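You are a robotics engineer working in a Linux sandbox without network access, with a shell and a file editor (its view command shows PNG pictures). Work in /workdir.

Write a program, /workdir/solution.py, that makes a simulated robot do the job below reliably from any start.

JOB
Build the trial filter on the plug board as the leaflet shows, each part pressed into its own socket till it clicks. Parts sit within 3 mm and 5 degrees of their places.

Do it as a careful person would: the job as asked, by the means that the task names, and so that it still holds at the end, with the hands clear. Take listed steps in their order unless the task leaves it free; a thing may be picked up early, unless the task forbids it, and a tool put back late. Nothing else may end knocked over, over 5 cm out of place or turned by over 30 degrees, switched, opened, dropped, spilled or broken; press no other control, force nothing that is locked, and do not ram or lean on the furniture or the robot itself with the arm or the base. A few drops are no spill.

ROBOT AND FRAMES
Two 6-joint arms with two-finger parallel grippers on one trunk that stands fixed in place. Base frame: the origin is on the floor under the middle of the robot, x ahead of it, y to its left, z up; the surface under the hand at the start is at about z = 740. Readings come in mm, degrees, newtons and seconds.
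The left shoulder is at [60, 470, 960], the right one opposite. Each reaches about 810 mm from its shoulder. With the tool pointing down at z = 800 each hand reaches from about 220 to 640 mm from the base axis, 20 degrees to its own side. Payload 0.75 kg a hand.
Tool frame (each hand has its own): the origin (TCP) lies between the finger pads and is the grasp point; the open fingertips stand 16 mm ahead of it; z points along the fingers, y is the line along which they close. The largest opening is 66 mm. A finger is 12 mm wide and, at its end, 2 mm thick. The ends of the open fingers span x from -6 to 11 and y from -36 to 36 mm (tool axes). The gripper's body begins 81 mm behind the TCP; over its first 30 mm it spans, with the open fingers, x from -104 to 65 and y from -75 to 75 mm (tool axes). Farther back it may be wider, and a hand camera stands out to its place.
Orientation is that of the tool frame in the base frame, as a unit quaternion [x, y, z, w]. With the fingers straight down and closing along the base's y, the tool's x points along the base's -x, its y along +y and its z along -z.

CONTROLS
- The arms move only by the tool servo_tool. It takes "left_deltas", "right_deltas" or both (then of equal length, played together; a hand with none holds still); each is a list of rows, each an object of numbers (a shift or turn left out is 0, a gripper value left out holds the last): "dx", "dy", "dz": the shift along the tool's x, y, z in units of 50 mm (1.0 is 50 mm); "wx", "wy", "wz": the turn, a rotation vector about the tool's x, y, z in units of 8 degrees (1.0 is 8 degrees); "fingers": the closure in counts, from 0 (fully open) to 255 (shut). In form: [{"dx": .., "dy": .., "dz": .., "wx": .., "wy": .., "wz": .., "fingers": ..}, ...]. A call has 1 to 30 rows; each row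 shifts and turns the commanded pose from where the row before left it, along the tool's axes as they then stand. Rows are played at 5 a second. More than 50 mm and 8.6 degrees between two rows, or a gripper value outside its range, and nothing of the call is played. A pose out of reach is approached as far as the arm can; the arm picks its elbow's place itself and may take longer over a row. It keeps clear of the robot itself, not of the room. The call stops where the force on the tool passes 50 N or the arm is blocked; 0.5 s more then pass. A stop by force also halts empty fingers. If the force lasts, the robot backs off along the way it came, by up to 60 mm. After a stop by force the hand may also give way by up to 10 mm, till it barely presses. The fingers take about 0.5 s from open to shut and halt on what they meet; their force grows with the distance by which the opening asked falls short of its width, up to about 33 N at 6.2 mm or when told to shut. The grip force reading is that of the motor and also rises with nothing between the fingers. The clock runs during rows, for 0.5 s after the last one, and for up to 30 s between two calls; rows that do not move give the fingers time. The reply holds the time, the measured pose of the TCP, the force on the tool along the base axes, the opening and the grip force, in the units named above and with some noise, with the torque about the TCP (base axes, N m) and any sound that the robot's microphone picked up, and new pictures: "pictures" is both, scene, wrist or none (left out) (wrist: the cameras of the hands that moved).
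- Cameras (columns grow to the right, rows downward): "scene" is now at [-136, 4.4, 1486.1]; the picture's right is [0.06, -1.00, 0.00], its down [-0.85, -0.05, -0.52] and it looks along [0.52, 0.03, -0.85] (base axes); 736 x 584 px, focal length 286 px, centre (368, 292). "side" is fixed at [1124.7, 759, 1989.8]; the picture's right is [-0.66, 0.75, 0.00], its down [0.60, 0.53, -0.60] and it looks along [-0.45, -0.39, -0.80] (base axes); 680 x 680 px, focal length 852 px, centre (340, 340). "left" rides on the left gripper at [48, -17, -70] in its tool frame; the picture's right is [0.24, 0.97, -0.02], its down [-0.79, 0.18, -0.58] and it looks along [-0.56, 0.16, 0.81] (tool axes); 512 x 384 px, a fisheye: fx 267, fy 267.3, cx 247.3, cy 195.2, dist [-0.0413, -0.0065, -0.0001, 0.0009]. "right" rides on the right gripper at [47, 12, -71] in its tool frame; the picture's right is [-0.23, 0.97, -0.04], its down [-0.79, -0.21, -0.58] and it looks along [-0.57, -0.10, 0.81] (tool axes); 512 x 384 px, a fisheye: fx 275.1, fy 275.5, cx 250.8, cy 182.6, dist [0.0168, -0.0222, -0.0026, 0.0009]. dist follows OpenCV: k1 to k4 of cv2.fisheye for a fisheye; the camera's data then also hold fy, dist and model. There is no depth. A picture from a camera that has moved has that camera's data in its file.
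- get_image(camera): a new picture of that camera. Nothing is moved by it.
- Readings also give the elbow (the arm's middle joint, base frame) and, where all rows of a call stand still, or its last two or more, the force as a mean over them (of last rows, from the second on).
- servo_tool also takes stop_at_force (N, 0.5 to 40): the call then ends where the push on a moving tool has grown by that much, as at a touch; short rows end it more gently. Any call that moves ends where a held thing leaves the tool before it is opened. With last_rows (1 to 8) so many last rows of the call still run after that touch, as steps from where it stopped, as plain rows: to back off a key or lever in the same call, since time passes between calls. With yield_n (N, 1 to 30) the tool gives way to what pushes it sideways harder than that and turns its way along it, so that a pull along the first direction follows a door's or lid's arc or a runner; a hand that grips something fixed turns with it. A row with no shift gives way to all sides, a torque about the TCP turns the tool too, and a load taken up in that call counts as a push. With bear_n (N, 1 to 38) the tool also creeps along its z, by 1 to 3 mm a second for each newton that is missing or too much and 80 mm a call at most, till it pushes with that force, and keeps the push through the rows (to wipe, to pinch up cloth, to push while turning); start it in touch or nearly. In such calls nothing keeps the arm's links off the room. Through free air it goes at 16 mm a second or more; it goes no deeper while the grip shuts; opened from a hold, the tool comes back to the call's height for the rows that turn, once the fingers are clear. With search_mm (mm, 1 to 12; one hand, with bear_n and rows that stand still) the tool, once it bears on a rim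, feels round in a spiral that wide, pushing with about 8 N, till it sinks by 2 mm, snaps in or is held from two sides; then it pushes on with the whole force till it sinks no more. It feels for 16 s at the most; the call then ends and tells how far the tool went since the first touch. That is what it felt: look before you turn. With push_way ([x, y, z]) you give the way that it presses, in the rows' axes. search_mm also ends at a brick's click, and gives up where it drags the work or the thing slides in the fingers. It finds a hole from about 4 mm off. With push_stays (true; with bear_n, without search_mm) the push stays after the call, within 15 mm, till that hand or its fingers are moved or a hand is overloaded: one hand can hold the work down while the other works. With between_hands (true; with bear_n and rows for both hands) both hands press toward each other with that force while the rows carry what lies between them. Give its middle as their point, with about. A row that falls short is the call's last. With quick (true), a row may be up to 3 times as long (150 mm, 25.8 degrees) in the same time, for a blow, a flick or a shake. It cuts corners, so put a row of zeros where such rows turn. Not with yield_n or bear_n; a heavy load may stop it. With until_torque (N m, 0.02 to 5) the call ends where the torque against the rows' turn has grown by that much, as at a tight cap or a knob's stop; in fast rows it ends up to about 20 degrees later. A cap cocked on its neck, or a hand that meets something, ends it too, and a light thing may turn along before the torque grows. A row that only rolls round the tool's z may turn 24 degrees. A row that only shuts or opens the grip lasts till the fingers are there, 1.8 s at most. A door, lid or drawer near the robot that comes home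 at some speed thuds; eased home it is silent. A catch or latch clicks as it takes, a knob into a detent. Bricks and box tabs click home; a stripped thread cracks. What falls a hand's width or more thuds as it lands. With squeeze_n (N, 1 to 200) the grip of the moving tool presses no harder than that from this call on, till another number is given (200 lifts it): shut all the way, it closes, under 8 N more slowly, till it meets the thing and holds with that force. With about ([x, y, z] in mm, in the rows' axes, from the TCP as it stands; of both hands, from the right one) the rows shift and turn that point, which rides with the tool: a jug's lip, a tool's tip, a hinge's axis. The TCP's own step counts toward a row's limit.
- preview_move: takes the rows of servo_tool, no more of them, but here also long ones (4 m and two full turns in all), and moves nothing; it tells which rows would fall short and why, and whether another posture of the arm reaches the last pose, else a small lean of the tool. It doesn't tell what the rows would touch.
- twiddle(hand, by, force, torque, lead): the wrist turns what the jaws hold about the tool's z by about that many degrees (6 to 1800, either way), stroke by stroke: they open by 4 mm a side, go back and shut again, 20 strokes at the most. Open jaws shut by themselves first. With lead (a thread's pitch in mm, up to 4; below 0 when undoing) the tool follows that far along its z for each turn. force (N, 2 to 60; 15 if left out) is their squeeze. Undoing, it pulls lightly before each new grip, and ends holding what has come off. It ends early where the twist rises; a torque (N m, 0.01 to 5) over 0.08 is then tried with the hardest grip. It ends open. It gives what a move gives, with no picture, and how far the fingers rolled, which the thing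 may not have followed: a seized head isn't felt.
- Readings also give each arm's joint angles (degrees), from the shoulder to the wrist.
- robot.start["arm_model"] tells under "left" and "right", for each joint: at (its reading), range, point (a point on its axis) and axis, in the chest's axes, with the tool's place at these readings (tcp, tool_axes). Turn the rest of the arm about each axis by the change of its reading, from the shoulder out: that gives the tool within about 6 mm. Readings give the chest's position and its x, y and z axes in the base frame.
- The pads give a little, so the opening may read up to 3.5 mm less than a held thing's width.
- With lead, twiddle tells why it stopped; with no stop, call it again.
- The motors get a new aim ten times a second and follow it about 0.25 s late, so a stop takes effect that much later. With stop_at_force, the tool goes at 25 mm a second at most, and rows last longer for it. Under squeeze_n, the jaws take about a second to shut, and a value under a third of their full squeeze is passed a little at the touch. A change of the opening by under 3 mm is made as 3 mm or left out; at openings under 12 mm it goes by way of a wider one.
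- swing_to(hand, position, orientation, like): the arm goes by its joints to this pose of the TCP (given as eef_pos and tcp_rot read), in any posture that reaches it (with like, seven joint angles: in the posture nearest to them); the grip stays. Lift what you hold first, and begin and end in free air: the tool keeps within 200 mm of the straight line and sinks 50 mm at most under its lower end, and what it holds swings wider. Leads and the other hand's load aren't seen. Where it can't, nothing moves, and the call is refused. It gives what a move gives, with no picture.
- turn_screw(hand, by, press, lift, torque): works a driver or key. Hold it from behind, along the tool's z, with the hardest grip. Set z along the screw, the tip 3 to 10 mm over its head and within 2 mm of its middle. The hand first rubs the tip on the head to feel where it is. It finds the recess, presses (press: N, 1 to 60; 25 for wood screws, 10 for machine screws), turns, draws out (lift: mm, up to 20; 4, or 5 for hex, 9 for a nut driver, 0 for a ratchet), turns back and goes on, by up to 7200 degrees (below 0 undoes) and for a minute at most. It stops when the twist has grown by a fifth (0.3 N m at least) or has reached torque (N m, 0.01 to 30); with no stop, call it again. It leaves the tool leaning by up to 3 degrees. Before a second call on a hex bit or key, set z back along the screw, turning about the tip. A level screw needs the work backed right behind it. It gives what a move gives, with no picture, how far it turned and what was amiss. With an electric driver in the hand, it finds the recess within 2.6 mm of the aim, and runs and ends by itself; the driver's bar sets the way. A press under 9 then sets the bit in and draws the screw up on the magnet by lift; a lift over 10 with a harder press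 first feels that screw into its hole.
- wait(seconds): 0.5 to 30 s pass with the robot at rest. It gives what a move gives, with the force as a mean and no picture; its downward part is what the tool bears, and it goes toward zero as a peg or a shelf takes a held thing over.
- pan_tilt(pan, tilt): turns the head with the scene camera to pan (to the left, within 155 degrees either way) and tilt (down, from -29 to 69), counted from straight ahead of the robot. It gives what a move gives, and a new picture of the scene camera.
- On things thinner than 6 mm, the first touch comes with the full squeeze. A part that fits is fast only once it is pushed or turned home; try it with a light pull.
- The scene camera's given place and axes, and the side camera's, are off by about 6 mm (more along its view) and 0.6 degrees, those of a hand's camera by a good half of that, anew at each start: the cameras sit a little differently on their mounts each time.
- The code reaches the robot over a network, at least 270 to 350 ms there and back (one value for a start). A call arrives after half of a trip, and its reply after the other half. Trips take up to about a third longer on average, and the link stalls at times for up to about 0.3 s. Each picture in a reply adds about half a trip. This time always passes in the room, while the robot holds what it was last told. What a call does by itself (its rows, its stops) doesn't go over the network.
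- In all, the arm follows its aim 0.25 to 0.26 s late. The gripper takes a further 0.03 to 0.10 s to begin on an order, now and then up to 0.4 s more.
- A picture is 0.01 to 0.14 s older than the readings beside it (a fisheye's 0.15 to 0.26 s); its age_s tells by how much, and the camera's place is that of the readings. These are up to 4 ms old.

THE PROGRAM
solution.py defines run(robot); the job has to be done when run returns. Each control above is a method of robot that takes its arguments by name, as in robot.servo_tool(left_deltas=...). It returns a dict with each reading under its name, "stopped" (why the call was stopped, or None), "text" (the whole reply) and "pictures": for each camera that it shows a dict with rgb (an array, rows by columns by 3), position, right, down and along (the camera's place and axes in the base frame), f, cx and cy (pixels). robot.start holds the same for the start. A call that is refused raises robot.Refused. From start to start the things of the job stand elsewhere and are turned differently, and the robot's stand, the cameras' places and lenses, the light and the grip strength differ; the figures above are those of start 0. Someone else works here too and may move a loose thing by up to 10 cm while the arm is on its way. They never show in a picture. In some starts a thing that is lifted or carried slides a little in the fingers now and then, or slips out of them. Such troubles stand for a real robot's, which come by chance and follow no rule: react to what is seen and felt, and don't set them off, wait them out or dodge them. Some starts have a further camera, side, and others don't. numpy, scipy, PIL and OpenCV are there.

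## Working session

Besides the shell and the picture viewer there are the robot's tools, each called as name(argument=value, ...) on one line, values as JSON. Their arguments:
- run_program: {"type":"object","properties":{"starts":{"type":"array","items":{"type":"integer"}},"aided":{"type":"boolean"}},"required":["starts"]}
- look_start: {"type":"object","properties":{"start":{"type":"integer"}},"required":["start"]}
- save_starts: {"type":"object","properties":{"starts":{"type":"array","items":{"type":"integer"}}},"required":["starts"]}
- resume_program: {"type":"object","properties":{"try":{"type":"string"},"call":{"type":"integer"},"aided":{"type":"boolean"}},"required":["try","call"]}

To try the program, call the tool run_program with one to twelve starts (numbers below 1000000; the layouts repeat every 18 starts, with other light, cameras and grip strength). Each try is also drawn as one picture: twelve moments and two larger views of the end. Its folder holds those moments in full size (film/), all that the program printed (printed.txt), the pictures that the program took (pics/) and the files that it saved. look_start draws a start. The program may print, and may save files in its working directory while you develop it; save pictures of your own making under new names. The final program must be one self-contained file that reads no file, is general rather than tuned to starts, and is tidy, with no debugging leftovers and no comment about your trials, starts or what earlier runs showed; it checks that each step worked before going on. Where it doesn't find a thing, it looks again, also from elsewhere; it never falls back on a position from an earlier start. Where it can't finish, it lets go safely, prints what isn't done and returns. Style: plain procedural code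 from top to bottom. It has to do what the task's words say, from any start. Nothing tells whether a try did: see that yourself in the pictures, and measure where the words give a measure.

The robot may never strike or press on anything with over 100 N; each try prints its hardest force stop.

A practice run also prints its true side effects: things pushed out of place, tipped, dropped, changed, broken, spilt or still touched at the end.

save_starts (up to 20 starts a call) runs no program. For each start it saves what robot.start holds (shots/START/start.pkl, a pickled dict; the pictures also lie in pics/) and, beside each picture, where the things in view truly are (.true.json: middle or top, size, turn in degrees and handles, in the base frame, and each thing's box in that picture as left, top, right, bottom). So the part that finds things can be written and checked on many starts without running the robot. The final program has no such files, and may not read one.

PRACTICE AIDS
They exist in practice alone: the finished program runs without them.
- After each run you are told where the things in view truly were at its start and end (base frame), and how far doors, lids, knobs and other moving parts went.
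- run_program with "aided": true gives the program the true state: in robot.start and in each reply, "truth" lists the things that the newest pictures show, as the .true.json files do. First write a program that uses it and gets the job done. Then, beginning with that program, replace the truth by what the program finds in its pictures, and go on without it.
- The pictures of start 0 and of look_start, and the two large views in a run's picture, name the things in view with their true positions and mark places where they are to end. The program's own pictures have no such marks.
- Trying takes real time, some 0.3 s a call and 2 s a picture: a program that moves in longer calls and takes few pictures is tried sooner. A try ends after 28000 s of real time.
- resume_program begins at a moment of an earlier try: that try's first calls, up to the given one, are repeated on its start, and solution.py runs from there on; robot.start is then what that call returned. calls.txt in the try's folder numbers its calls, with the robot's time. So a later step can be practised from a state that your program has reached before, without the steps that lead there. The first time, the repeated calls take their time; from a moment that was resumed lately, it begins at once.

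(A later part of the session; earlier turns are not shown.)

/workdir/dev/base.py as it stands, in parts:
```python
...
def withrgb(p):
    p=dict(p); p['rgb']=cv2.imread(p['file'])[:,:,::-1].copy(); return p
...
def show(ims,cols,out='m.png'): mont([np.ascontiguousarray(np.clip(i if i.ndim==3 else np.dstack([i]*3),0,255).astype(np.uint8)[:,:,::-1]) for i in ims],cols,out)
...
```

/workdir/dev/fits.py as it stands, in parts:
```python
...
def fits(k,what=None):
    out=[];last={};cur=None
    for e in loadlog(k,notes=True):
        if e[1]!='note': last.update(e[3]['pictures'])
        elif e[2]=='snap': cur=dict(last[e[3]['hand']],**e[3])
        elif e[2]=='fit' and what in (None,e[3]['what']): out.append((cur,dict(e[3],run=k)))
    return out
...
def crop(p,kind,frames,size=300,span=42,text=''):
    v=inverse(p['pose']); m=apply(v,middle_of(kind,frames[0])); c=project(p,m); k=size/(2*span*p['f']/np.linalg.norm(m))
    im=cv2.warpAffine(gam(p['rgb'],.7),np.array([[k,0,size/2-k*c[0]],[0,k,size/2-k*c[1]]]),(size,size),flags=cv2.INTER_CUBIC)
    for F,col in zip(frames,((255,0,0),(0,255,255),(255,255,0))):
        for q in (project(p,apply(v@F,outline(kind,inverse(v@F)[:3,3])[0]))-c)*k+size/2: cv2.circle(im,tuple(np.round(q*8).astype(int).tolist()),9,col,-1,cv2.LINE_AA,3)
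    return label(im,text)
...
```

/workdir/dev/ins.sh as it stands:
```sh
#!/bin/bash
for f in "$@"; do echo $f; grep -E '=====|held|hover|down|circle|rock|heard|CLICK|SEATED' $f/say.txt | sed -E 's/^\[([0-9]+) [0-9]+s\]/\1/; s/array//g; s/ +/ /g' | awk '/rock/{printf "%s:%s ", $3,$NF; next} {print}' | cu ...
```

run_program(starts=[16,17,19,20,21,22,23,24,25,54])

```text
start 16: the program ran to its end; ended at 2709 s after 1122 calls; force stops 4, the hardest at 58 N; side effects: none; picture: runs/019_start16/film.png
truly, at the start (base frame, mm): fuse plug middle [451.0, -403.0, 751.0], turned -120.0 degrees; large choke middle [358.0, -370.0, 751.0], turned 79.0 degrees; small choke middle [240.0, 343.0, 751.0], turned 58.0 degrees; line link middle [626.0, 570.0, 751.0], turned -91.0 degrees; neutral link middle [657.0, -184.0, 751.0], turned 54.0 degrees; large choke middle [501.0, 556.0, 751.0], turned -135.0 degrees; small choke middle [376.0, 607.0, 751.0], turned -121.0 degrees; neutral link middle [520.0, -410.0, 751.0], turned 33.0 degrees; earth link middle [252.0, 428.0, 751.0], turned -45.0 degrees; ferrite plug middle [260.0, -130.0, 751.0], turned -16.0 degrees; earth link middle [245.0, 520.0, 751.0], turned -156.0 degrees; earth link middle [244.0, 474.0, 751.0], turned 125.0 degrees; varistor plug middle [554.0, -310.0, 751.0], turned 154.0 degrees; resistor plug middle [617.0, 381.0, 751.0], turned -161.0 degrees; film capacitor middle [239.0, -21.0, 751.0], turned -31.0 degrees; film capacitor middle [619.0, 455.0, 751.0], turned 92.0 degrees
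truly, at the end (base frame, mm): fuse plug middle [495.0, 280.0, 773.0], turned 90.0 degrees; large choke middle [362.0, 161.0, 785.0], turned 90.0 degrees; small choke middle [361.0, 40.0, 781.0], turned 90.0 degrees; line link middle [492.0, -80.0, 775.0], turned 90.0 degrees; neutral link middle [361.0, -79.0, 775.0], turned 90.0 degrees; large choke middle [494.0, 160.0, 785.0], turned 90.0 degrees; small choke middle [493.0, 40.0, 781.0], turned 90.0 degrees; neutral link middle [363.0, 281.0, 775.0], turned -90.0 degrees; earth link middle [315.0, -79.0, 775.0], turned -90.0 degrees; ferrite plug middle [316.0, 161.0, 776.0], turned -90.0 degrees; earth link middle [315.0, 41.0, 775.0], turned -90.0 degrees; earth link middle [317.0, 281.0, 775.0], turned -90.0 degrees; varistor plug middle [428.0, 245.0, 781.0], turned 0.0 degrees; resistor plug middle [428.0, 196.0, 773.0], turned 0.0 degrees; film capacitor middle [428.0, 124.0, 779.0], turned 0.0 degrees; film capacitor middle [427.0, 5.0, 779.0], turned 0.0 degrees
calls 1122 pics 154 real 2487s cpu 116s

start 17: the program ran to its end; ended at 1421 s after 578 calls; force stops 0; side effects: none; picture: runs/019_start17/film.png
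truly, at the start (base frame, mm): fuse plug middle [453.0, -101.0, 752.0], turned -167.0 degrees; large choke middle [622.0, -307.0, 750.0], turned 91.0 degrees; small choke middle [409.0, 605.0, 750.0], turned 109.0 degrees; line link middle [356.0, 402.0, 750.0], turned 17.0 degrees; neutral link middle [601.0, -97.0, 750.0], turned 88.0 degrees; large choke middle [449.0, 400.0, 752.0], turned -97.0 degrees; small choke middle [751.0, 559.0, 750.0], turned -9.0 degrees; neutral link middle [312.0, -240.0, 750.0], turned -174.0 degrees; earth link middle [692.0, 411.0, 750.0], turned 152.0 degrees; ferrite plug middle [319.0, 159.0, 750.0], turned -84.0 degrees; earth link middle [289.0, 444.0, 750.0], turned 47.0 degrees; earth link middle [519.0, 413.0, 750.0], turned -96.0 degrees; varistor plug middle [425.0, -315.0, 750.0], turned -177.0 degrees; resistor plug middle [623.0, 162.0, 750.0], turned -108.0 degrees; film capacitor middle [674.0, -201.0, 750.0], turned -89.0 degrees; film capacitor middle [664.0, 626.0, 750.0], turned -141.0 degrees
truly, at the end (base frame, mm): fuse plug middle [555.0, 333.0, 773.0], turned 91.0 degrees; large choke middle [556.0, 214.0, 785.0], turned 91.0 degrees; small choke middle [558.0, 94.0, 780.0], turned 91.0 degrees; line link middle [559.0, -27.0, 774.0], turned 91.0 degrees; neutral link middle [427.0, -28.0, 774.0], turned 91.0 degrees; large choke middle [424.0, 212.0, 785.0], turned 91.0 degrees; small choke middle [426.0, 92.0, 780.0], turned 91.0 degrees; neutral link middle [423.0, 332.0, 774.0], turned -89.0 degrees; earth link middle [380.0, 92.0, 774.0], turned 91.0 degrees; ferrite plug middle [378.0, 212.0, 775.0], turned 91.0 degrees; earth link middle [377.0, 332.0, 774.0], turned -89.0 degrees; earth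 link middle [381.0, -28.0, 774.0], turned 91.0 degrees; varistor plug middle [489.0, 297.0, 781.0], turned 1.0 degrees; resistor plug middle [490.0, 249.0, 772.0], turned 1.0 degrees; film capacitor middle [491.0, 177.0, 779.0], turned -179.0 degrees; film capacitor middle [492.0, 57.0, 780.0], turned 1.0 degrees
calls 578 pics 97 real 1294s cpu 71s

start 19: the program ran to its end; ended at 1627 s after 663 calls; force stops 0; side effects: none; picture: runs/019_start19/film.png
truly, at the start (base frame, mm): fuse plug middle [522.0, -448.0, 756.0], turned 65.0 degrees; large choke middle [693.0, -242.0, 756.0], turned -5.0 degrees; small choke middle [680.0, 361.0, 756.0], turned 72.0 degrees; line link middle [604.0, 51.0, 756.0], turned 78.0 degrees; neutral link middle [333.0, -251.0, 756.0], turned -164.0 degrees; large choke middle [560.0, 247.0, 756.0], turned -10.0 degrees; small choke middle [526.0, 440.0, 756.0], turned -133.0 degrees; neutral link middle [372.0, -306.0, 775.0], turned -174.0 degrees; earth link middle [591.0, 330.0, 756.0], turned 123.0 degrees; ferrite plug middle [612.0, -146.0, 756.0], turned -71.0 degrees; earth link middle [354.0, 504.0, 756.0], turned -119.0 degrees; earth link middle [298.0, 260.0, 756.0], turned 84.0 degrees; varistor plug middle [604.0, -62.0, 756.0], turned -84.0 degrees; resistor plug middle [420.0, 481.0, 756.0], turned 5.0 degrees; film capacitor middle [287.0, -311.0, 756.0], turned 11.0 degrees; film capacitor middle [233.0, 285.0, 756.0], turned 167.0 degrees
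truly, at the end (base frame, mm): fuse plug middle [490.0, 198.0, 779.0], turned 96.0 degrees; large choke middle [371.0, 65.0, 790.0], turned 96.0 degrees; small choke middle [515.0, -41.0, 787.0], turned 96.0 degrees; line link middle [528.0, -160.0, 780.0], turned 96.0 degrees; neutral link middle [359.0, 184.0, 780.0], turned -84.0 degrees; large choke middle [503.0, 79.0, 790.0], turned 96.0 degrees; small choke middle [384.0, -54.0, 786.0], turned 96.0 degrees; neutral link middle [396.0, -174.0, 780.0], turned 96.0 degrees; earth link middle [351.0, -179.0, 780.0], turned -84.0 degrees; ferrite plug middle [326.0, 60.0, 781.0], turned 96.0 degrees; earth link middle [313.0, 180.0, 780.0], turned -84.0 degrees; earth link middle [338.0, -60.0, 780.0], turned 96.0 degrees; varistor plug middle [428.0, 155.0, 786.0], turned 6.0 degrees; resistor plug middle [433.0, 108.0, 778.0], turned 6.0 degrees; film capacitor middle [453.0, -84.0, 785.0], turned -174.0 degrees; film capacitor middle [441.0, 36.0, 785.0], turned 6.0 degrees
calls 663 pics 109 real 1533s cpu 94s

start 20: the program ran to its end; ended at 1470 s after 586 calls; force stops 0; side effects: none; picture: runs/019_start20/film.png
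truly, at the start (base frame, mm): fuse plug middle [304.0, -514.0, 758.0], turned 157.0 degrees; large choke middle [263.0, -338.0, 758.0], turned -1.0 degrees; small choke middle [689.0, 399.0, 758.0], turned -118.0 degrees; line link middle [623.0, 356.0, 758.0], turned 2.0 degrees; neutral link middle [674.0, -411.0, 758.0], turned -149.0 degrees; large choke middle [368.0, 398.0, 758.0], turned -105.0 degrees; small choke middle [330.0, 229.0, 758.0], turned -72.0 degrees; neutral link middle [476.0, -277.0, 758.0], turned -76.0 degrees; earth link middle [328.0, 476.0, 758.0], turned -11.0 degrees; ferrite plug middle [272.0, 3.0, 758.0], turned 171.0 degrees; earth link middle [567.0, 201.0, 758.0], turned -1.0 degrees; earth link middle [446.0, 231.0, 758.0], turned 121.0 degrees; varistor plug middle [384.0, -451.0, 758.0], turned -117.0 degrees; resistor plug middle [482.0, 456.0, 758.0], turned -139.0 degrees; film capacitor middle [398.0, -279.0, 760.0], turned 5.0 degrees; film capacitor middle [252.0, 135.0, 758.0], turned -131.0 degrees
truly, at the end (base frame, mm): fuse plug middle [491.0, 160.0, 781.0], turned 92.0 degrees; large choke middle [363.0, 34.0, 793.0], turned 92.0 degrees; small choke middle [499.0, -81.0, 789.0], turned 92.0 degrees; line link middle [504.0, -201.0, 783.0], turned 92.0 degrees; neutral link middle [372.0, -205.0, 783.0], turned 92.0 degrees; large choke middle [495.0, 40.0, 793.0], turned 92.0 degrees; small choke middle [367.0, -86.0, 789.0], turned 92.0 degrees; neutral link middle [359.0, 155.0, 783.0], turned 92.0 degrees; earth link middle [313.0, 153.0, 783.0], turned -88.0 degrees; ferrite plug middle [317.0, 33.0, 784.0], turned 92.0 degrees; earth link middle [326.0, -207.0, 782.0], turned -88.0 degrees; earth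 link middle [322.0, -87.0, 782.0], turned 92.0 degrees; varistor plug middle [426.0, 121.0, 789.0], turned 2.0 degrees; resistor plug middle [428.0, 73.0, 781.0], turned 2.0 degrees; film capacitor middle [435.0, -119.0, 787.0], turned -178.0 degrees; film capacitor middle [430.0, 1.0, 787.0], turned 2.0 degrees
calls 586 pics 106 real 1356s cpu 76s

start 21: the program ran to its end; ended at 1831 s after 767 calls; force stops 0; side effects: none; picture: runs/019_start21/film.png
truly, at the start (base frame, mm): fuse plug middle [280.0, -262.0, 758.0], turned 177.0 degrees; large choke middle [458.0, -400.0, 758.0], turned 99.0 degrees; small choke middle [295.0, 222.0, 758.0], turned -47.0 degrees; line link middle [295.0, 288.0, 758.0], turned -17.0 degrees; neutral link middle [651.0, -264.0, 758.0], turned 147.0 degrees; large choke middle [285.0, 412.0, 758.0], turned -156.0 degrees; small choke middle [300.0, 154.0, 758.0], turned 161.0 degrees; neutral link middle [621.0, -422.0, 758.0], turned 13.0 degrees; earth link middle [605.0, 216.0, 758.0], turned -120.0 degrees; ferrite plug middle [298.0, -40.0, 758.0], turned -8.0 degrees; earth link middle [332.0, 505.0, 758.0], turned 37.0 degrees; earth link middle [726.0, 273.0, 758.0], turned 66.0 degrees; varistor plug middle [412.0, -235.0, 758.0], turned 74.0 degrees; resistor plug middle [700.0, 406.0, 758.0], turned -102.0 degrees; film capacitor middle [296.0, -126.0, 758.0], turned 11.0 degrees; film capacitor middle [528.0, 279.0, 758.0], turned -94.0 degrees
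truly, at the end (base frame, mm): fuse plug middle [536.0, 209.0, 780.0], turned 89.0 degrees; large choke middle [401.0, 92.0, 792.0], turned 89.0 degrees; small choke middle [531.0, -31.0, 788.0], turned 89.0 degrees; line link middle [529.0, -151.0, 782.0], turned 89.0 degrees; neutral link middle [397.0, -148.0, 782.0], turned 89.0 degrees; large choke middle [533.0, 89.0, 792.0], turned 89.0 degrees; small choke middle [399.0, -28.0, 788.0], turned 89.0 degrees; neutral link middle [404.0, 212.0, 782.0], turned 89.0 degrees; earth link middle [351.0, -148.0, 783.0], turned 89.0 degrees; ferrite plug middle [355.0, 93.0, 783.0], turned 89.0 degrees; earth link middle [358.0, 213.0, 783.0], turned 89.0 degrees; earth link middle [353.0, -28.0, 782.0], turned 89.0 degrees; varistor plug middle [469.0, 175.0, 788.0], turned -1.0 degrees; resistor plug middle [468.0, 126.0, 780.0], turned -1.0 degrees; film capacitor middle [464.0, -65.0, 787.0], turned 179.0 degrees; film capacitor middle [466.0, 55.0, 786.0], turned -1.0 degrees
calls 767 pics 127 real 1628s cpu 89s

start 22: the program ran to its end; ended at 6459 s after 2728 calls; force stops 4, the hardest at 54 N; side effects: none; picture: runs/019_start22/film.png
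truly, at the start (base frame, mm): fuse plug middle [403.0, -298.0, 756.0], turned -140.0 degrees; large choke middle [213.0, -245.0, 753.0], turned -102.0 degrees; small choke middle [682.0, 400.0, 753.0], turned -83.0 degrees; line link middle [652.0, 184.0, 753.0], turned 13.0 degrees; neutral link middle [240.0, -321.0, 753.0], turned -160.0 degrees; large choke middle [388.0, 212.0, 753.0], turned -105.0 degrees; small choke middle [645.0, 332.0, 753.0], turned 120.0 degrees; neutral link middle [312.0, -297.0, 753.0], turned 17.0 degrees; earth link middle [289.0, 412.0, 753.0], turned -148.0 degrees; ferrite plug middle [441.0, -542.0, 753.0], turned -125.0 degrees; earth link middle [254.0, 186.0, 753.0], turned -92.0 degrees; earth link middle [480.0, 211.0, 753.0], turned -73.0 degrees; varistor plug middle [428.0, -484.0, 753.0], turned -13.0 degrees; resistor plug middle [400.0, 399.0, 753.0], turned 103.0 degrees; film capacitor middle [617.0, -433.0, 753.0], turned -11.0 degrees; film capacitor middle [235.0, 131.0, 753.0], turned -95.0 degrees
truly, at the end (base frame, mm): fuse plug middle [497.0, 129.0, 775.0], turned 88.0 degrees; large choke middle [492.0, 9.0, 788.0], turned 88.0 degrees; small choke middle [356.0, -107.0, 783.0], turned 88.0 degrees; line link middle [484.0, -232.0, 778.0], turned 88.0 degrees; neutral link middle [365.0, 133.0, 777.0], turned 88.0 degrees; large choke middle [360.0, 13.0, 787.0], turned 88.0 degrees; small choke middle [488.0, -112.0, 783.0], turned 88.0 degrees; neutral link middle [352.0, -227.0, 778.0], turned -92.0 degrees; earth link middle [319.0, 135.0, 777.0], turned -92.0 degrees; ferrite plug middle [314.0, 14.0, 778.0], turned 88.0 degrees; earth link middle [310.0, -105.0, 778.0], turned -92.0 degrees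; earth link middle [306.0, -225.0, 777.0], turned -92.0 degrees; varistor plug middle [429.0, 95.0, 783.0], turned 178.0 degrees; resistor plug middle [428.0, 47.0, 775.0], turned -2.0 degrees; film capacitor middle [425.0, -25.0, 783.0], turned -2.0 degrees; film capacitor middle [421.0, -145.0, 783.0], turned 178.0 degrees
calls 2728 pics 321 real 6130s cpu 178s

start 23: the program ran to its end; ended at 1447 s after 585 calls; force stops 0; side effects: none; picture: runs/019_start23/film.png
truly, at the start (base frame, mm): fuse plug middle [376.0, -187.0, 756.0], turned -71.0 degrees; large choke middle [677.0, -385.0, 756.0], turned -49.0 degrees; small choke middle [408.0, 569.0, 756.0], turned 67.0 degrees; line link middle [312.0, 556.0, 756.0], turned -96.0 degrees; neutral link middle [266.0, -326.0, 756.0], turned -17.0 degrees; large choke middle [686.0, 377.0, 756.0], turned 115.0 degrees; small choke middle [498.0, 318.0, 756.0], turned 71.0 degrees; neutral link middle [443.0, -193.0, 757.0], turned -175.0 degrees; earth link middle [334.0, 410.0, 775.0], turned 4.0 degrees; ferrite plug middle [266.0, -258.0, 756.0], turned -147.0 degrees; earth link middle [611.0, 544.0, 756.0], turned -101.0 degrees; earth link middle [300.0, 368.0, 756.0], turned 81.0 degrees; varistor plug middle [668.0, -225.0, 756.0], turned 167.0 degrees; resistor plug middle [294.0, 152.0, 756.0], turned 74.0 degrees; film capacitor middle [528.0, -386.0, 756.0], turned -82.0 degrees; film capacitor middle [371.0, 498.0, 756.0], turned -108.0 degrees
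truly, at the end (base frame, mm): fuse plug middle [531.0, 250.0, 778.0], turned 90.0 degrees; large choke middle [530.0, 130.0, 790.0], turned 90.0 degrees; small choke middle [530.0, 10.0, 786.0], turned 90.0 degrees; line link middle [529.0, -111.0, 780.0], turned 90.0 degrees; neutral link middle [397.0, -110.0, 780.0], turned 90.0 degrees; large choke middle [398.0, 130.0, 790.0], turned 90.0 degrees; small choke middle [398.0, 10.0, 786.0], turned 90.0 degrees; neutral link middle [399.0, 250.0, 780.0], turned -90.0 degrees; earth link middle [353.0, 250.0, 780.0], turned 90.0 degrees; ferrite plug middle [352.0, 130.0, 781.0], turned 90.0 degrees; earth link middle [352.0, -110.0, 780.0], turned 90.0 degrees; earth link middle [352.0, 10.0, 780.0], turned 90.0 degrees; varistor plug middle [464.0, 214.0, 786.0], turned 0.0 degrees; resistor plug middle [464.0, 166.0, 778.0], turned 0.0 degrees; film capacitor middle [464.0, 94.0, 786.0], turned 0.0 degrees; film capacitor middle [464.0, -26.0, 785.0], turned 0.0 degrees
calls 585 pics 96 real 1310s cpu 65s

start 24: the program ran to its end; ended at 1682 s after 666 calls; force stops 1, the hardest at 50 N; side effects: none; picture: runs/019_start24/film.png
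truly, at the start (base frame, mm): fuse plug middle [310.0, -81.0, 748.0], turned -175.0 degrees; large choke middle [279.0, -234.0, 748.0], turned 115.0 degrees; small choke middle [428.0, 577.0, 748.0], turned 112.0 degrees; line link middle [519.0, 597.0, 748.0], turned 26.0 degrees; neutral link middle [601.0, -375.0, 748.0], turned 107.0 degrees; large choke middle [557.0, 375.0, 748.0], turned -111.0 degrees; small choke middle [319.0, 83.0, 748.0], turned 25.0 degrees; neutral link middle [313.0, -148.0, 748.0], turned 134.0 degrees; earth link middle [380.0, 376.0, 748.0], turned 62.0 degrees; ferrite plug middle [530.0, -323.0, 748.0], turned -85.0 degrees; earth link middle [607.0, 552.0, 748.0], turned -72.0 degrees; earth link middle [717.0, 400.0, 748.0], turned -107.0 degrees; varistor plug middle [704.0, -193.0, 748.0], turned -128.0 degrees; resistor plug middle [620.0, 265.0, 748.0], turned 76.0 degrees; film capacitor middle [451.0, -343.0, 748.0], turned 45.0 degrees; film capacitor middle [306.0, 283.0, 748.0], turned 106.0 degrees
truly, at the end (base frame, mm): fuse plug middle [558.0, 296.0, 772.0], turned 89.0 degrees; large choke middle [557.0, 176.0, 783.0], turned 89.0 degrees; small choke middle [556.0, 56.0, 779.0], turned 89.0 degrees; line link middle [554.0, -65.0, 773.0], turned 89.0 degrees; neutral link middle [426.0, 296.0, 773.0], turned -91.0 degrees; large choke middle [425.0, 177.0, 783.0], turned 89.0 degrees; small choke middle [424.0, 57.0, 779.0], turned 89.0 degrees; neutral link middle [422.0, -64.0, 773.0], turned 89.0 degrees; earth link middle [376.0, -62.0, 774.0], turned 89.0 degrees; ferrite plug middle [379.0, 178.0, 774.0], turned 89.0 degrees; earth link middle [377.0, 57.0, 773.0], turned 89.0 degrees; earth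 link middle [380.0, 297.0, 773.0], turned 89.0 degrees; varistor plug middle [492.0, 260.0, 779.0], turned -1.0 degrees; resistor plug middle [491.0, 212.0, 771.0], turned -1.0 degrees; film capacitor middle [489.0, 20.0, 778.0], turned 179.0 degrees; film capacitor middle [490.0, 140.0, 777.0], turned -1.0 degrees
Not done: the 1 nF capacitor of step 3 isn't in its socket at (144, 22) mm on the board.
calls 666 pics 188 real 1539s cpu 105s

start 25: the program ran to its end; ended at 2824 s after 1187 calls; force stops 9, the hardest at 57 N; side effects: none; picture: runs/019_start25/film.png
truly, at the start (base frame, mm): fuse plug middle [310.0, -272.0, 754.0], turned 164.0 degrees; large choke middle [285.0, -138.0, 754.0], turned -158.0 degrees; small choke middle [285.0, 499.0, 754.0], turned 62.0 degrees; line link middle [721.0, 304.0, 754.0], turned -8.0 degrees; neutral link middle [438.0, -421.0, 754.0], turned -12.0 degrees; large choke middle [382.0, 483.0, 754.0], turned -124.0 degrees; small choke middle [255.0, 326.0, 754.0], turned 177.0 degrees; neutral link middle [372.0, -201.0, 754.0], turned 74.0 degrees; earth link middle [708.0, 425.0, 754.0], turned -171.0 degrees; ferrite plug middle [356.0, -377.0, 754.0], turned -170.0 degrees; earth link middle [561.0, 509.0, 754.0], turned -37.0 degrees; earth link middle [468.0, 561.0, 754.0], turned 87.0 degrees; varistor plug middle [486.0, -196.0, 754.0], turned -126.0 degrees; resistor plug middle [261.0, 408.0, 754.0], turned 114.0 degrees; film capacitor middle [302.0, -5.0, 754.0], turned -162.0 degrees; film capacitor middle [632.0, 298.0, 754.0], turned -61.0 degrees
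truly, at the end (base frame, mm): fuse plug middle [518.0, 245.0, 777.0], turned 94.0 degrees; large choke middle [395.0, 116.0, 789.0], turned 94.0 degrees; small choke middle [535.0, 5.0, 785.0], turned 94.0 degrees; line link middle [543.0, -115.0, 778.0], turned 94.0 degrees; neutral link middle [387.0, 235.0, 779.0], turned -86.0 degrees; large choke middle [527.0, 125.0, 789.0], turned 94.0 degrees; small choke middle [403.0, -5.0, 784.0], turned 94.0 degrees; neutral link middle [412.0, -124.0, 778.0], turned 94.0 degrees; earth link middle [357.0, -7.0, 778.0], turned 94.0 degrees; ferrite plug middle [349.0, 113.0, 780.0], turned 94.0 degrees; earth link middle [366.0, -127.0, 778.0], turned 94.0 degrees; earth link middle [341.0, 232.0, 778.0], turned -86.0 degrees; varistor plug middle [455.0, 204.0, 784.0], turned 4.0 degrees; resistor plug middle [458.0, 156.0, 777.0], turned 4.0 degrees; film capacitor middle [463.0, 84.0, 783.0], turned 4.0 degrees; film capacitor middle [471.0, -36.0, 783.0], turned 4.0 degrees
calls 1187 pics 163 real 2644s cpu 116s

start 54: the program ran to its end; ended at 13706 s after 5902 calls; force stops 60, the hardest at 58 N; side effects: none; picture: runs/019_start54/film.png
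truly, at the start (base frame, mm): fuse plug middle [323.0, -105.0, 749.0], turned -90.0 degrees; large choke middle [481.0, -290.0, 749.0], turned -82.0 degrees; small choke middle [334.0, 402.0, 749.0], turned 122.0 degrees; line link middle [243.0, 550.0, 749.0], turned 3.0 degrees; neutral link middle [638.0, -251.0, 749.0], turned -30.0 degrees; large choke middle [635.0, 494.0, 749.0], turned 34.0 degrees; small choke middle [468.0, 473.0, 774.0], turned -179.0 degrees; neutral link middle [257.0, -1.0, 749.0], turned -14.0 degrees; earth link middle [693.0, 383.0, 749.0], turned 128.0 degrees; ferrite plug middle [557.0, -108.0, 749.0], turned 38.0 degrees; earth link middle [275.0, 193.0, 749.0], turned 151.0 degrees; earth link middle [416.0, 619.0, 749.0], turned -162.0 degrees; varistor plug middle [573.0, 91.0, 749.0], turned 155.0 degrees; resistor plug middle [311.0, 626.0, 749.0], turned 89.0 degrees; film capacitor middle [501.0, -101.0, 749.0], turned -108.0 degrees; film capacitor middle [483.0, 404.0, 749.0], turned -11.0 degrees
truly, at the end (base frame, mm): fuse plug middle [515.0, 328.0, 772.0], turned 90.0 degrees; large choke middle [383.0, 209.0, 784.0], turned -90.0 degrees; small choke middle [383.0, 89.0, 779.0], turned 90.0 degrees; line link middle [515.0, -31.0, 775.0], turned 90.0 degrees; neutral link middle [383.0, 328.0, 773.0], turned -90.0 degrees; large choke middle [515.0, 208.0, 784.0], turned 90.0 degrees; small choke middle [515.0, 88.0, 780.0], turned -90.0 degrees; neutral link middle [383.0, -31.0, 773.0], turned 90.0 degrees; earth link middle [337.0, -31.0, 774.0], turned 90.0 degrees; ferrite plug middle [337.0, 209.0, 774.0], turned 90.0 degrees; earth link middle [337.0, 89.0, 773.0], turned 90.0 degrees; earth link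 middle [337.0, 329.0, 774.0], turned -90.0 degrees; varistor plug middle [449.0, 292.0, 780.0], turned 0.0 degrees; resistor plug middle [449.0, 244.0, 771.0], turned 0.0 degrees; film capacitor middle [449.0, 172.0, 778.0], turned 0.0 degrees; film capacitor middle [449.0, 52.0, 778.0], turned 0.0 degrees
Not done: the 4.7 nF capacitor of step 3 isn't in its socket at (24, 22) mm on the board.
Not done: the 4.7 nF capacitor of step 3 isn't in its socket at (24, -22) mm on the board.
Not done: the 1 nF capacitor of step 3 isn't in its socket at (144, 22) mm on the board.
calls 5902 pics 619 real 13141s cpu 294s
```

```bash
cd /workdir; for s in 16 21 22 24 25 54; do echo "## $s: noclick $(grep -c 'NO CLICK' runs/019_start$s/say.txt) seated $(grep -c SEATED runs/019_start$s/say.txt) snap $(grep -c "'snap'" runs/019_start$s/say.txt) dropped $(grep -c DROPPED runs/019_start$s/say.txt) pickfail $(grep -c 'PICK FAILED' runs/019_start$s/say.txt) hovers $(grep -c hover runs/019_start$s/say.txt)"; done; dev/ins.sh runs/019_start54 | head -60
```

```text
## 16: noclick 18 seated 20 snap 20 dropped 0 pickfail 3 hovers 43
## 21: noclick 0 seated 20 snap 20 dropped 0 pickfail 4 hovers 21
## 22: noclick 127 seated 20 snap 20 dropped 4 pickfail 3 hovers 155
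## 24: noclick 0 seated 19 snap 19 dropped 0 pickfail 6 hovers 19
## 25: noclick 24 seated 20 snap 20 dropped 0 pickfail 1 hovers 46
## 54: noclick 346 seated 17 snap 17 dropped 0 pickfail 2 hovers 366
runs/019_start54
41 ===== 0 fuse
58 held 0.96 [-0.2 0.4 -0.1 -0. -0. -0. ]
66 hover [-0.1 -0.2 19.9] [ 0.5 -0.3 -2. ]
67 down [0.3 1. 7.1] [-3.9 -3.3 4.1]
68 !! {'heard': 'snap'}
13:-0.5] 69 SEATED
71 ===== 1 large choke
86 held 1.11 [-0.2 0.4 -0. 0. 1.6 0. ]
94 hover [-0.8 0.3 19.9] [ 1.1 2.5 -4. ]
95 down [ 0. -0.1 7.2] [-1.8 -0.7 5.1]
96 !! {'heard': 'snap'}
13:0.2] 97 SEATED
99 ===== 2 small choke
105 held 0.90 [-0.1 0.7 3.7 0. 0.9 -0. ]
106 hover [-0.1 -0.1 19.9] [0.5 0.9 1.6]
107 down [-0.2 1.5 9.4] [0.4 1.3 4.7]
108 !! {'heard': 'snap'}
13:-0.3] 109 SEATED
111 ===== 3 line link
140 held 1.07 [0.1 0.1 0.1 0. 1. 0. ]
144 hover [-0.1 0.3 21.5] [-1.4 1.5 -1.8]
145 down [-0.5 -0.1 11.1] [ 5.5 -6.4 5.1]
13:3.9] 147 !! {'heard': 'snap'}
23:-0.8] 148 SEATED
150 ===== 4 neutral link
169 held 1.33 [-0.2 0.4 0. 0. 0.7 -0. ]
171 hover [ 0.4 -0.3 20.2] [ 0. -3.4 1.5]
172 down [0.3 0.8 7.1] [-1.2 -3. 4.6]
173 !! {'heard': 'snap'}
13:-0.3] 174 SEATED
176 ===== 5 large choke
198 held 1.10 [-0.3 0.2 -0. -0. 0.9 0. ]
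199 hover [-0.2 -0.4 20.2] [-2.9 -5.1 0.9]
200 down [-0.1 0.6 9.9] [-4.3 -1.3 5.5]
201 !! {'heard': 'snap'}
13:0.8] 202 SEATED
204 ===== 6 small choke
222 held 1.13 [-0.4 0.6 -0.1 0. 1.3 0. ]
223 hover [-0. 0.2 20.6] [ 0.1 -0.2 1.2]
224 down [ 0.3 -0.1 8.4] [-1.8 -2.9 6. ]
225 !! {'heard': 'snap'}
13:0.2] 226 SEATED
228 ===== 7 neutral link
245 held 1.23 [-0.7 0.1 -0.2 0. 0.6 0. ]
252 hover [ 0.2 -0.5 21.4] [-4.3 -1.4 0.5]
253 down [0.2 0.4 7.7] [-0.7 -2.8 3.1]
254 !! {'heard': 'snap'}
13:] 255 SEATED
257 ===== 19 1 nF capacitor
276 held 1.28 [ 0.6 0. 0.5 -0. 0.5 0. ]
278 hover [ 0. -0.4 19.1] [-1.1 -0.1 1.2]
279 down [ 4. 0.5 15.2] [-3.9 -4.5 7.1]
280 circle 1.50 [ 3. 2.2 15.4] [-3.6 -4.2 7.1]
281 circle 3 [ 0.9 0.6 11. ] [-8.2 -8.6 7.4]
13:4.1] 283 !! {'heard': 'snap'}
23:-1.5] 284 SEATED
286 ===== 18 1 nF capacitor
304 held 1.21 [-0.7 0.1 -0.2 0. 0.6 0. ]
312 hover [-0.5 -1.1 19.7] [-2.2 -1.6 0.9]
```

```bash
cd /workdir && dev/ins.sh runs/019_start54 | sed -n '61,110p'; for s in 16 22 25 54; do awk '/=====/{if(n)printf "%s:%d ",k,n; k=$4; n=0} /NO CLICK/{n++} END{if(n)printf "%s:%d",k,n; print ""}' runs/019_start$s/say.txt; done
```

```text
313 down [ 0.3 0.5 12.1] [-9.7 -9.4 7.9]
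13:4.4] 23:2.8] 30:-2.2] 35:-2.3] 39:-2.3] 40:-2.4] 320 NO CLICK
321 held 0.47 [-6.7 0.6 -1.7 -0. -9.2 0. ]
329 hover [-0.4 0.9 19.6] [-0. 1.4 0.7]
330 down [ 1.2 0.7 12.4] [-0.2 -2.4 4.6]
331 circle 1.50 [ 2. 0.7 10.4] [-4.4 -6.4 3.6]
13:4.9] 23:3.7] 30:1.5] 35:1.3] 39:1.2] 40:1.4] 338 NO CLICK
339 held 0.30 [ -9. 0.3 -2.7 -0. -14.5 0. ]
353 held 0.69 [ 1. 0.3 1.1 -0. -18.7 -0. ]
364 held 0.68 [ 0.6 0.2 1.3 0. -14.8 -0. ]
375 held 0.69 [ 1. 0.4 1.2 0. -12.8 0. ]
388 held 0.64 [ 0.3 0.8 1.5 -0. -15. 0. ]
401 held 0.66 [ 1.5 0. 0.9 -0. -22.8 0. ]
414 held 0.69 [ 1.2 0.4 1.1 -0. -16.7 -0. ]
427 held 0.67 [ 0.4 0.3 1.1 0. -11.1 -0. ]
441 held 0.68 [ 0.6 0.3 1.1 0. -16.6 0. ]
453 held 0.64 [ 0.2 0.7 1.9 0. -9. 0. ]
467 held 0.69 [ 0.7 0.5 1. 0. -14.9 0. ]
478 held 0.69 [ 1.1 -0. 0.7 0. -23.5 0. ]
490 held 0.68 [ 1.1 0.2 1.2 0. -17.3 -0. ]
495 ===== 17 4.7 nF capacitor
515 held 0.58 [ 2. 0.6 1.7 0. -16.7 -0. ]
522 hover [-0.6 0.1 19.8] [-3. -3.6 -0.1]
523 down [-0.3 0.6 7.2] [1.5 1. 0.9]
13:-0.2] 23:-5.7] 526 NO CLICK
527 held 0.78 [ -0.1 0.4 0.1 0. -13.5 -0. ]
535 hover [ 0.3 -0.3 19.2] [-1.8 -3.3 -0.1]
536 down [0.5 0.6 6.9] [1.3 0.9 1. ]
13:-4.6] 23:-5.8] 539 NO CLICK
540 held 0.63 [ 0.4 0.2 -3. -0. -11.2 0. ]
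548 hover [-0.2 -1.4 20.5] [-1.9 -2.4 0.3]
549 down [0.8 0.2 7.5] [ 0.7 -0.2 0.7]
13:-2.2] 23:-2.4] 30:-2.6] 35:-2.6] 39:-2.6] 40:-2.8] 556 NO CLICK
557 held 0.58 [ 0.2 0.4 -2.7 -0. -13.6 0. ]
560 hover [ 0.1 0.4 20.3] [ 2.7 2.3 -2.3]
561 down [ 0.4 -0.5 5.6] [0.2 0.4 1.3]
13:-2.6] 23:-2.9] 30:-2.8] 35:] 39:-3.1] 40:-3.2] 568 NO CLICK
569 held 0.70 [ 0.1 0.9 -3.1 -0. -10.6 -0. ]
571 hover [ 0.5 0. 19.7] [-2.3 -2.6 -0.2]
572 down [1.1 0.7 5.1] [0.2 0.7 1.8]
13:-2.2] 23:-2.3] 30:-2.3] 35:-2.4] 39:-2.5] 40:-2.5] 579 NO CLICK
580 held 0.68 [ -0.1 0.3 -2.8 -0. -10.6 0. ]
581 hover [-0.3 -0.1 21.5] [-0.8 -1.1 0.6]
582 down [0.6 1.1 7.3] [-1.3 -0.2 1.1]
13:-2.7] 23:-2.7] 30:-2.9] 35:-2.8] 39:-2.6] 588 NO CLICK
601 held 0.63 [ 1.1 0.3 1.1 0. -16.9 0. ]
609 hover [ 0.6 0.2 20. ] [-3.9 -3.8 -1.2]
610 down [-1.5 -0.3 4.8] [0.8 1.3 1.1]
13:-2.3] 23:-4.3] 613 NO CLICK
614 held 0.79 [ -0.8 0.4 -0.4 -0. -13.9 0. ]
17:6 12:12 
19:36 15:72 14:1 15:18
16:17 12:6 11:1 
18:2 17:78 16:84 13:18 18:2 17:78 16:84
```

```bash
cd /workdir && cat dev/fits.py; grep -n -E 'locate|plan ' runs/019_start54/say.txt | sed -n '28,50p' | cut -c1-150
```

```text
from t17 import *
def fits(k,what=None):
    out=[];last={};cur=None
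    for e in loadlog(k,notes=True):
        if e[1]!='note': last.update(e[3]['pictures'])
        elif e[2]=='snap': cur=dict(last[e[3]['hand']],**e[3])
        elif e[2]=='fit' and what in (None,e[3]['what']): out.append((cur,dict(e[3],run=k)))
    return out
def ready(p):
    p=withrgb(p); develop(SimpleNamespace(mat=p['jobmat']),p); return p
def crop(p,kind,frames,size=300,span=42,text=''):
    v=inverse(p['pose']); m=apply(v,middle_of(kind,frames[0])); c=project(p,m); k=size/(2*span*p['f']/np.linalg.norm(m))
    im=cv2.warpAffine(gam(p['rgb'],.7),np.array([[k,0,size/2-k*c[0]],[0,k,size/2-k*c[1]]]),(size,size),flags=cv2.INTER_CUBIC)
    for F,col in zip(frames,((255,0,0),(0,255,255),(255,255,0))):
        for q in (project(p,apply(v@F,outline(kind,inverse(v@F)[:3,3])[0]))-c)*k+size/2: cv2.circle(im,tuple(np.round(q*8).astype(int).tolist()),9,col,-1,cv2.LINE_AA,3)
    return label(im,text)
if __name__=='__main__':
    ims=[]
    for s in sys.argv[3:]:
        for p,f in fits((int(sys.argv[1]),int(s)),sys.argv[2]):
            ims.append(crop(withrgb(p),f['kind'],[f['frame']],text=f"{s}:{p['call']} {f['score']:.2f}"))
    show(ims[:24],6)
327:[229 594s] locate neutral link 0.81 [-0.3 -0.2 -0.  -0.   0.   0.4]
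328:[229 594s] plan ('left', 27, 42, 1.0, 1.9, array([-132., -101.]))
335:[238 616s] locate neutral link 0.87 [ 2.6 -0.8 -0.1  0.   0.   1.3]
336:[238 616s] plan ('left', 72, 46, 0.2, 0.3, False)
370:[259 659s] locate 1 nF capacitor 0.84 [-0.2  0.6  0.  -0.   0.   0.4]
371:[259 659s] plan ('right', 49, 46, 0.1, 0.9, array([180.,   9.]))
378:[269 685s] locate 1 nF capacitor 0.73 [ 0.1  0.2 -0.   0.  -0.  -0.3]
379:[269 685s] plan ('left', 70, 46, 0.2, 0.3, False)
404:[288 733s] locate 1 nF capacitor 0.70 [ 0.  -0.2 -0.  -0.   0.   0.1]
405:[288 733s] plan ('right', 33, 46, 0.2, 1.7, array([ 106., -114.]))
412:[299 764s] locate 1 nF capacitor 0.80 [-0.9  0.2 -0.  -0.  -0.  -0.3]
413:[299 764s] plan ('left', 68, 46, 0.2, 0.9, False)
474:[346 869s] locate 1 nF capacitor 0.59 [ -15.9    6.7   -8.5  122.2  -32.5 -126.5]
475:[346 869s] plan ('left', 99, 46, 0.0, 0.7, False)
486:[359 903s] locate 1 nF capacitor 0.64 [-0.2  0.6 -0.  -0.  -0.  -0.3]
487:[359 903s] plan ('left', 99, 46, 0.0, 0.7, False)
496:[370 934s] locate 1 nF capacitor 0.61 [-0.6 -0.4 -0.  -0.  -0.  -0.1]
497:[370 934s] plan ('left', 99, 46, 0.0, 0.7, False)
506:[381 964s] locate 1 nF capacitor 0.61 [-0.2  0.4 -0.   0.   0.   0.2]
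507:[381 964s] plan ('left', 82, 46, 0.0, 0.7, False)
518:[394 995s] locate 1 nF capacitor 0.58 [ 0.6 -2.7  0.   0.  -0.   0.5]
519:[394 995s] plan ('left', 99, 46, 0.0, 0.7, False)
530:[407 1030s] locate 1 nF capacitor 0.59 [ 0.8  0.3 -0.   0.   0.  -0.6]
```

```bash
cd /workdir/dev && cat > v2.py <<'EOF'
from fits import *
# usage: RUN START calls...
k=(int(sys.argv[1]),int(sys.argv[2])); want=set(map(int,sys.argv[3:])); ims=[]
for p,f in fits(k):
    if p['call'] in want and f['frame'] is not None: ims.append(crop(withrgb(p),f['kind'],[f['frame']],size=330,span=55,text=f"{p['call']} {f['what']} {f['score']:.2f}"))
show(ims,4)
EOF
python v2.py 19 54 299 304 321 339 346 353 359 364 509 510 515 527 540
```

```text
(no output)
```

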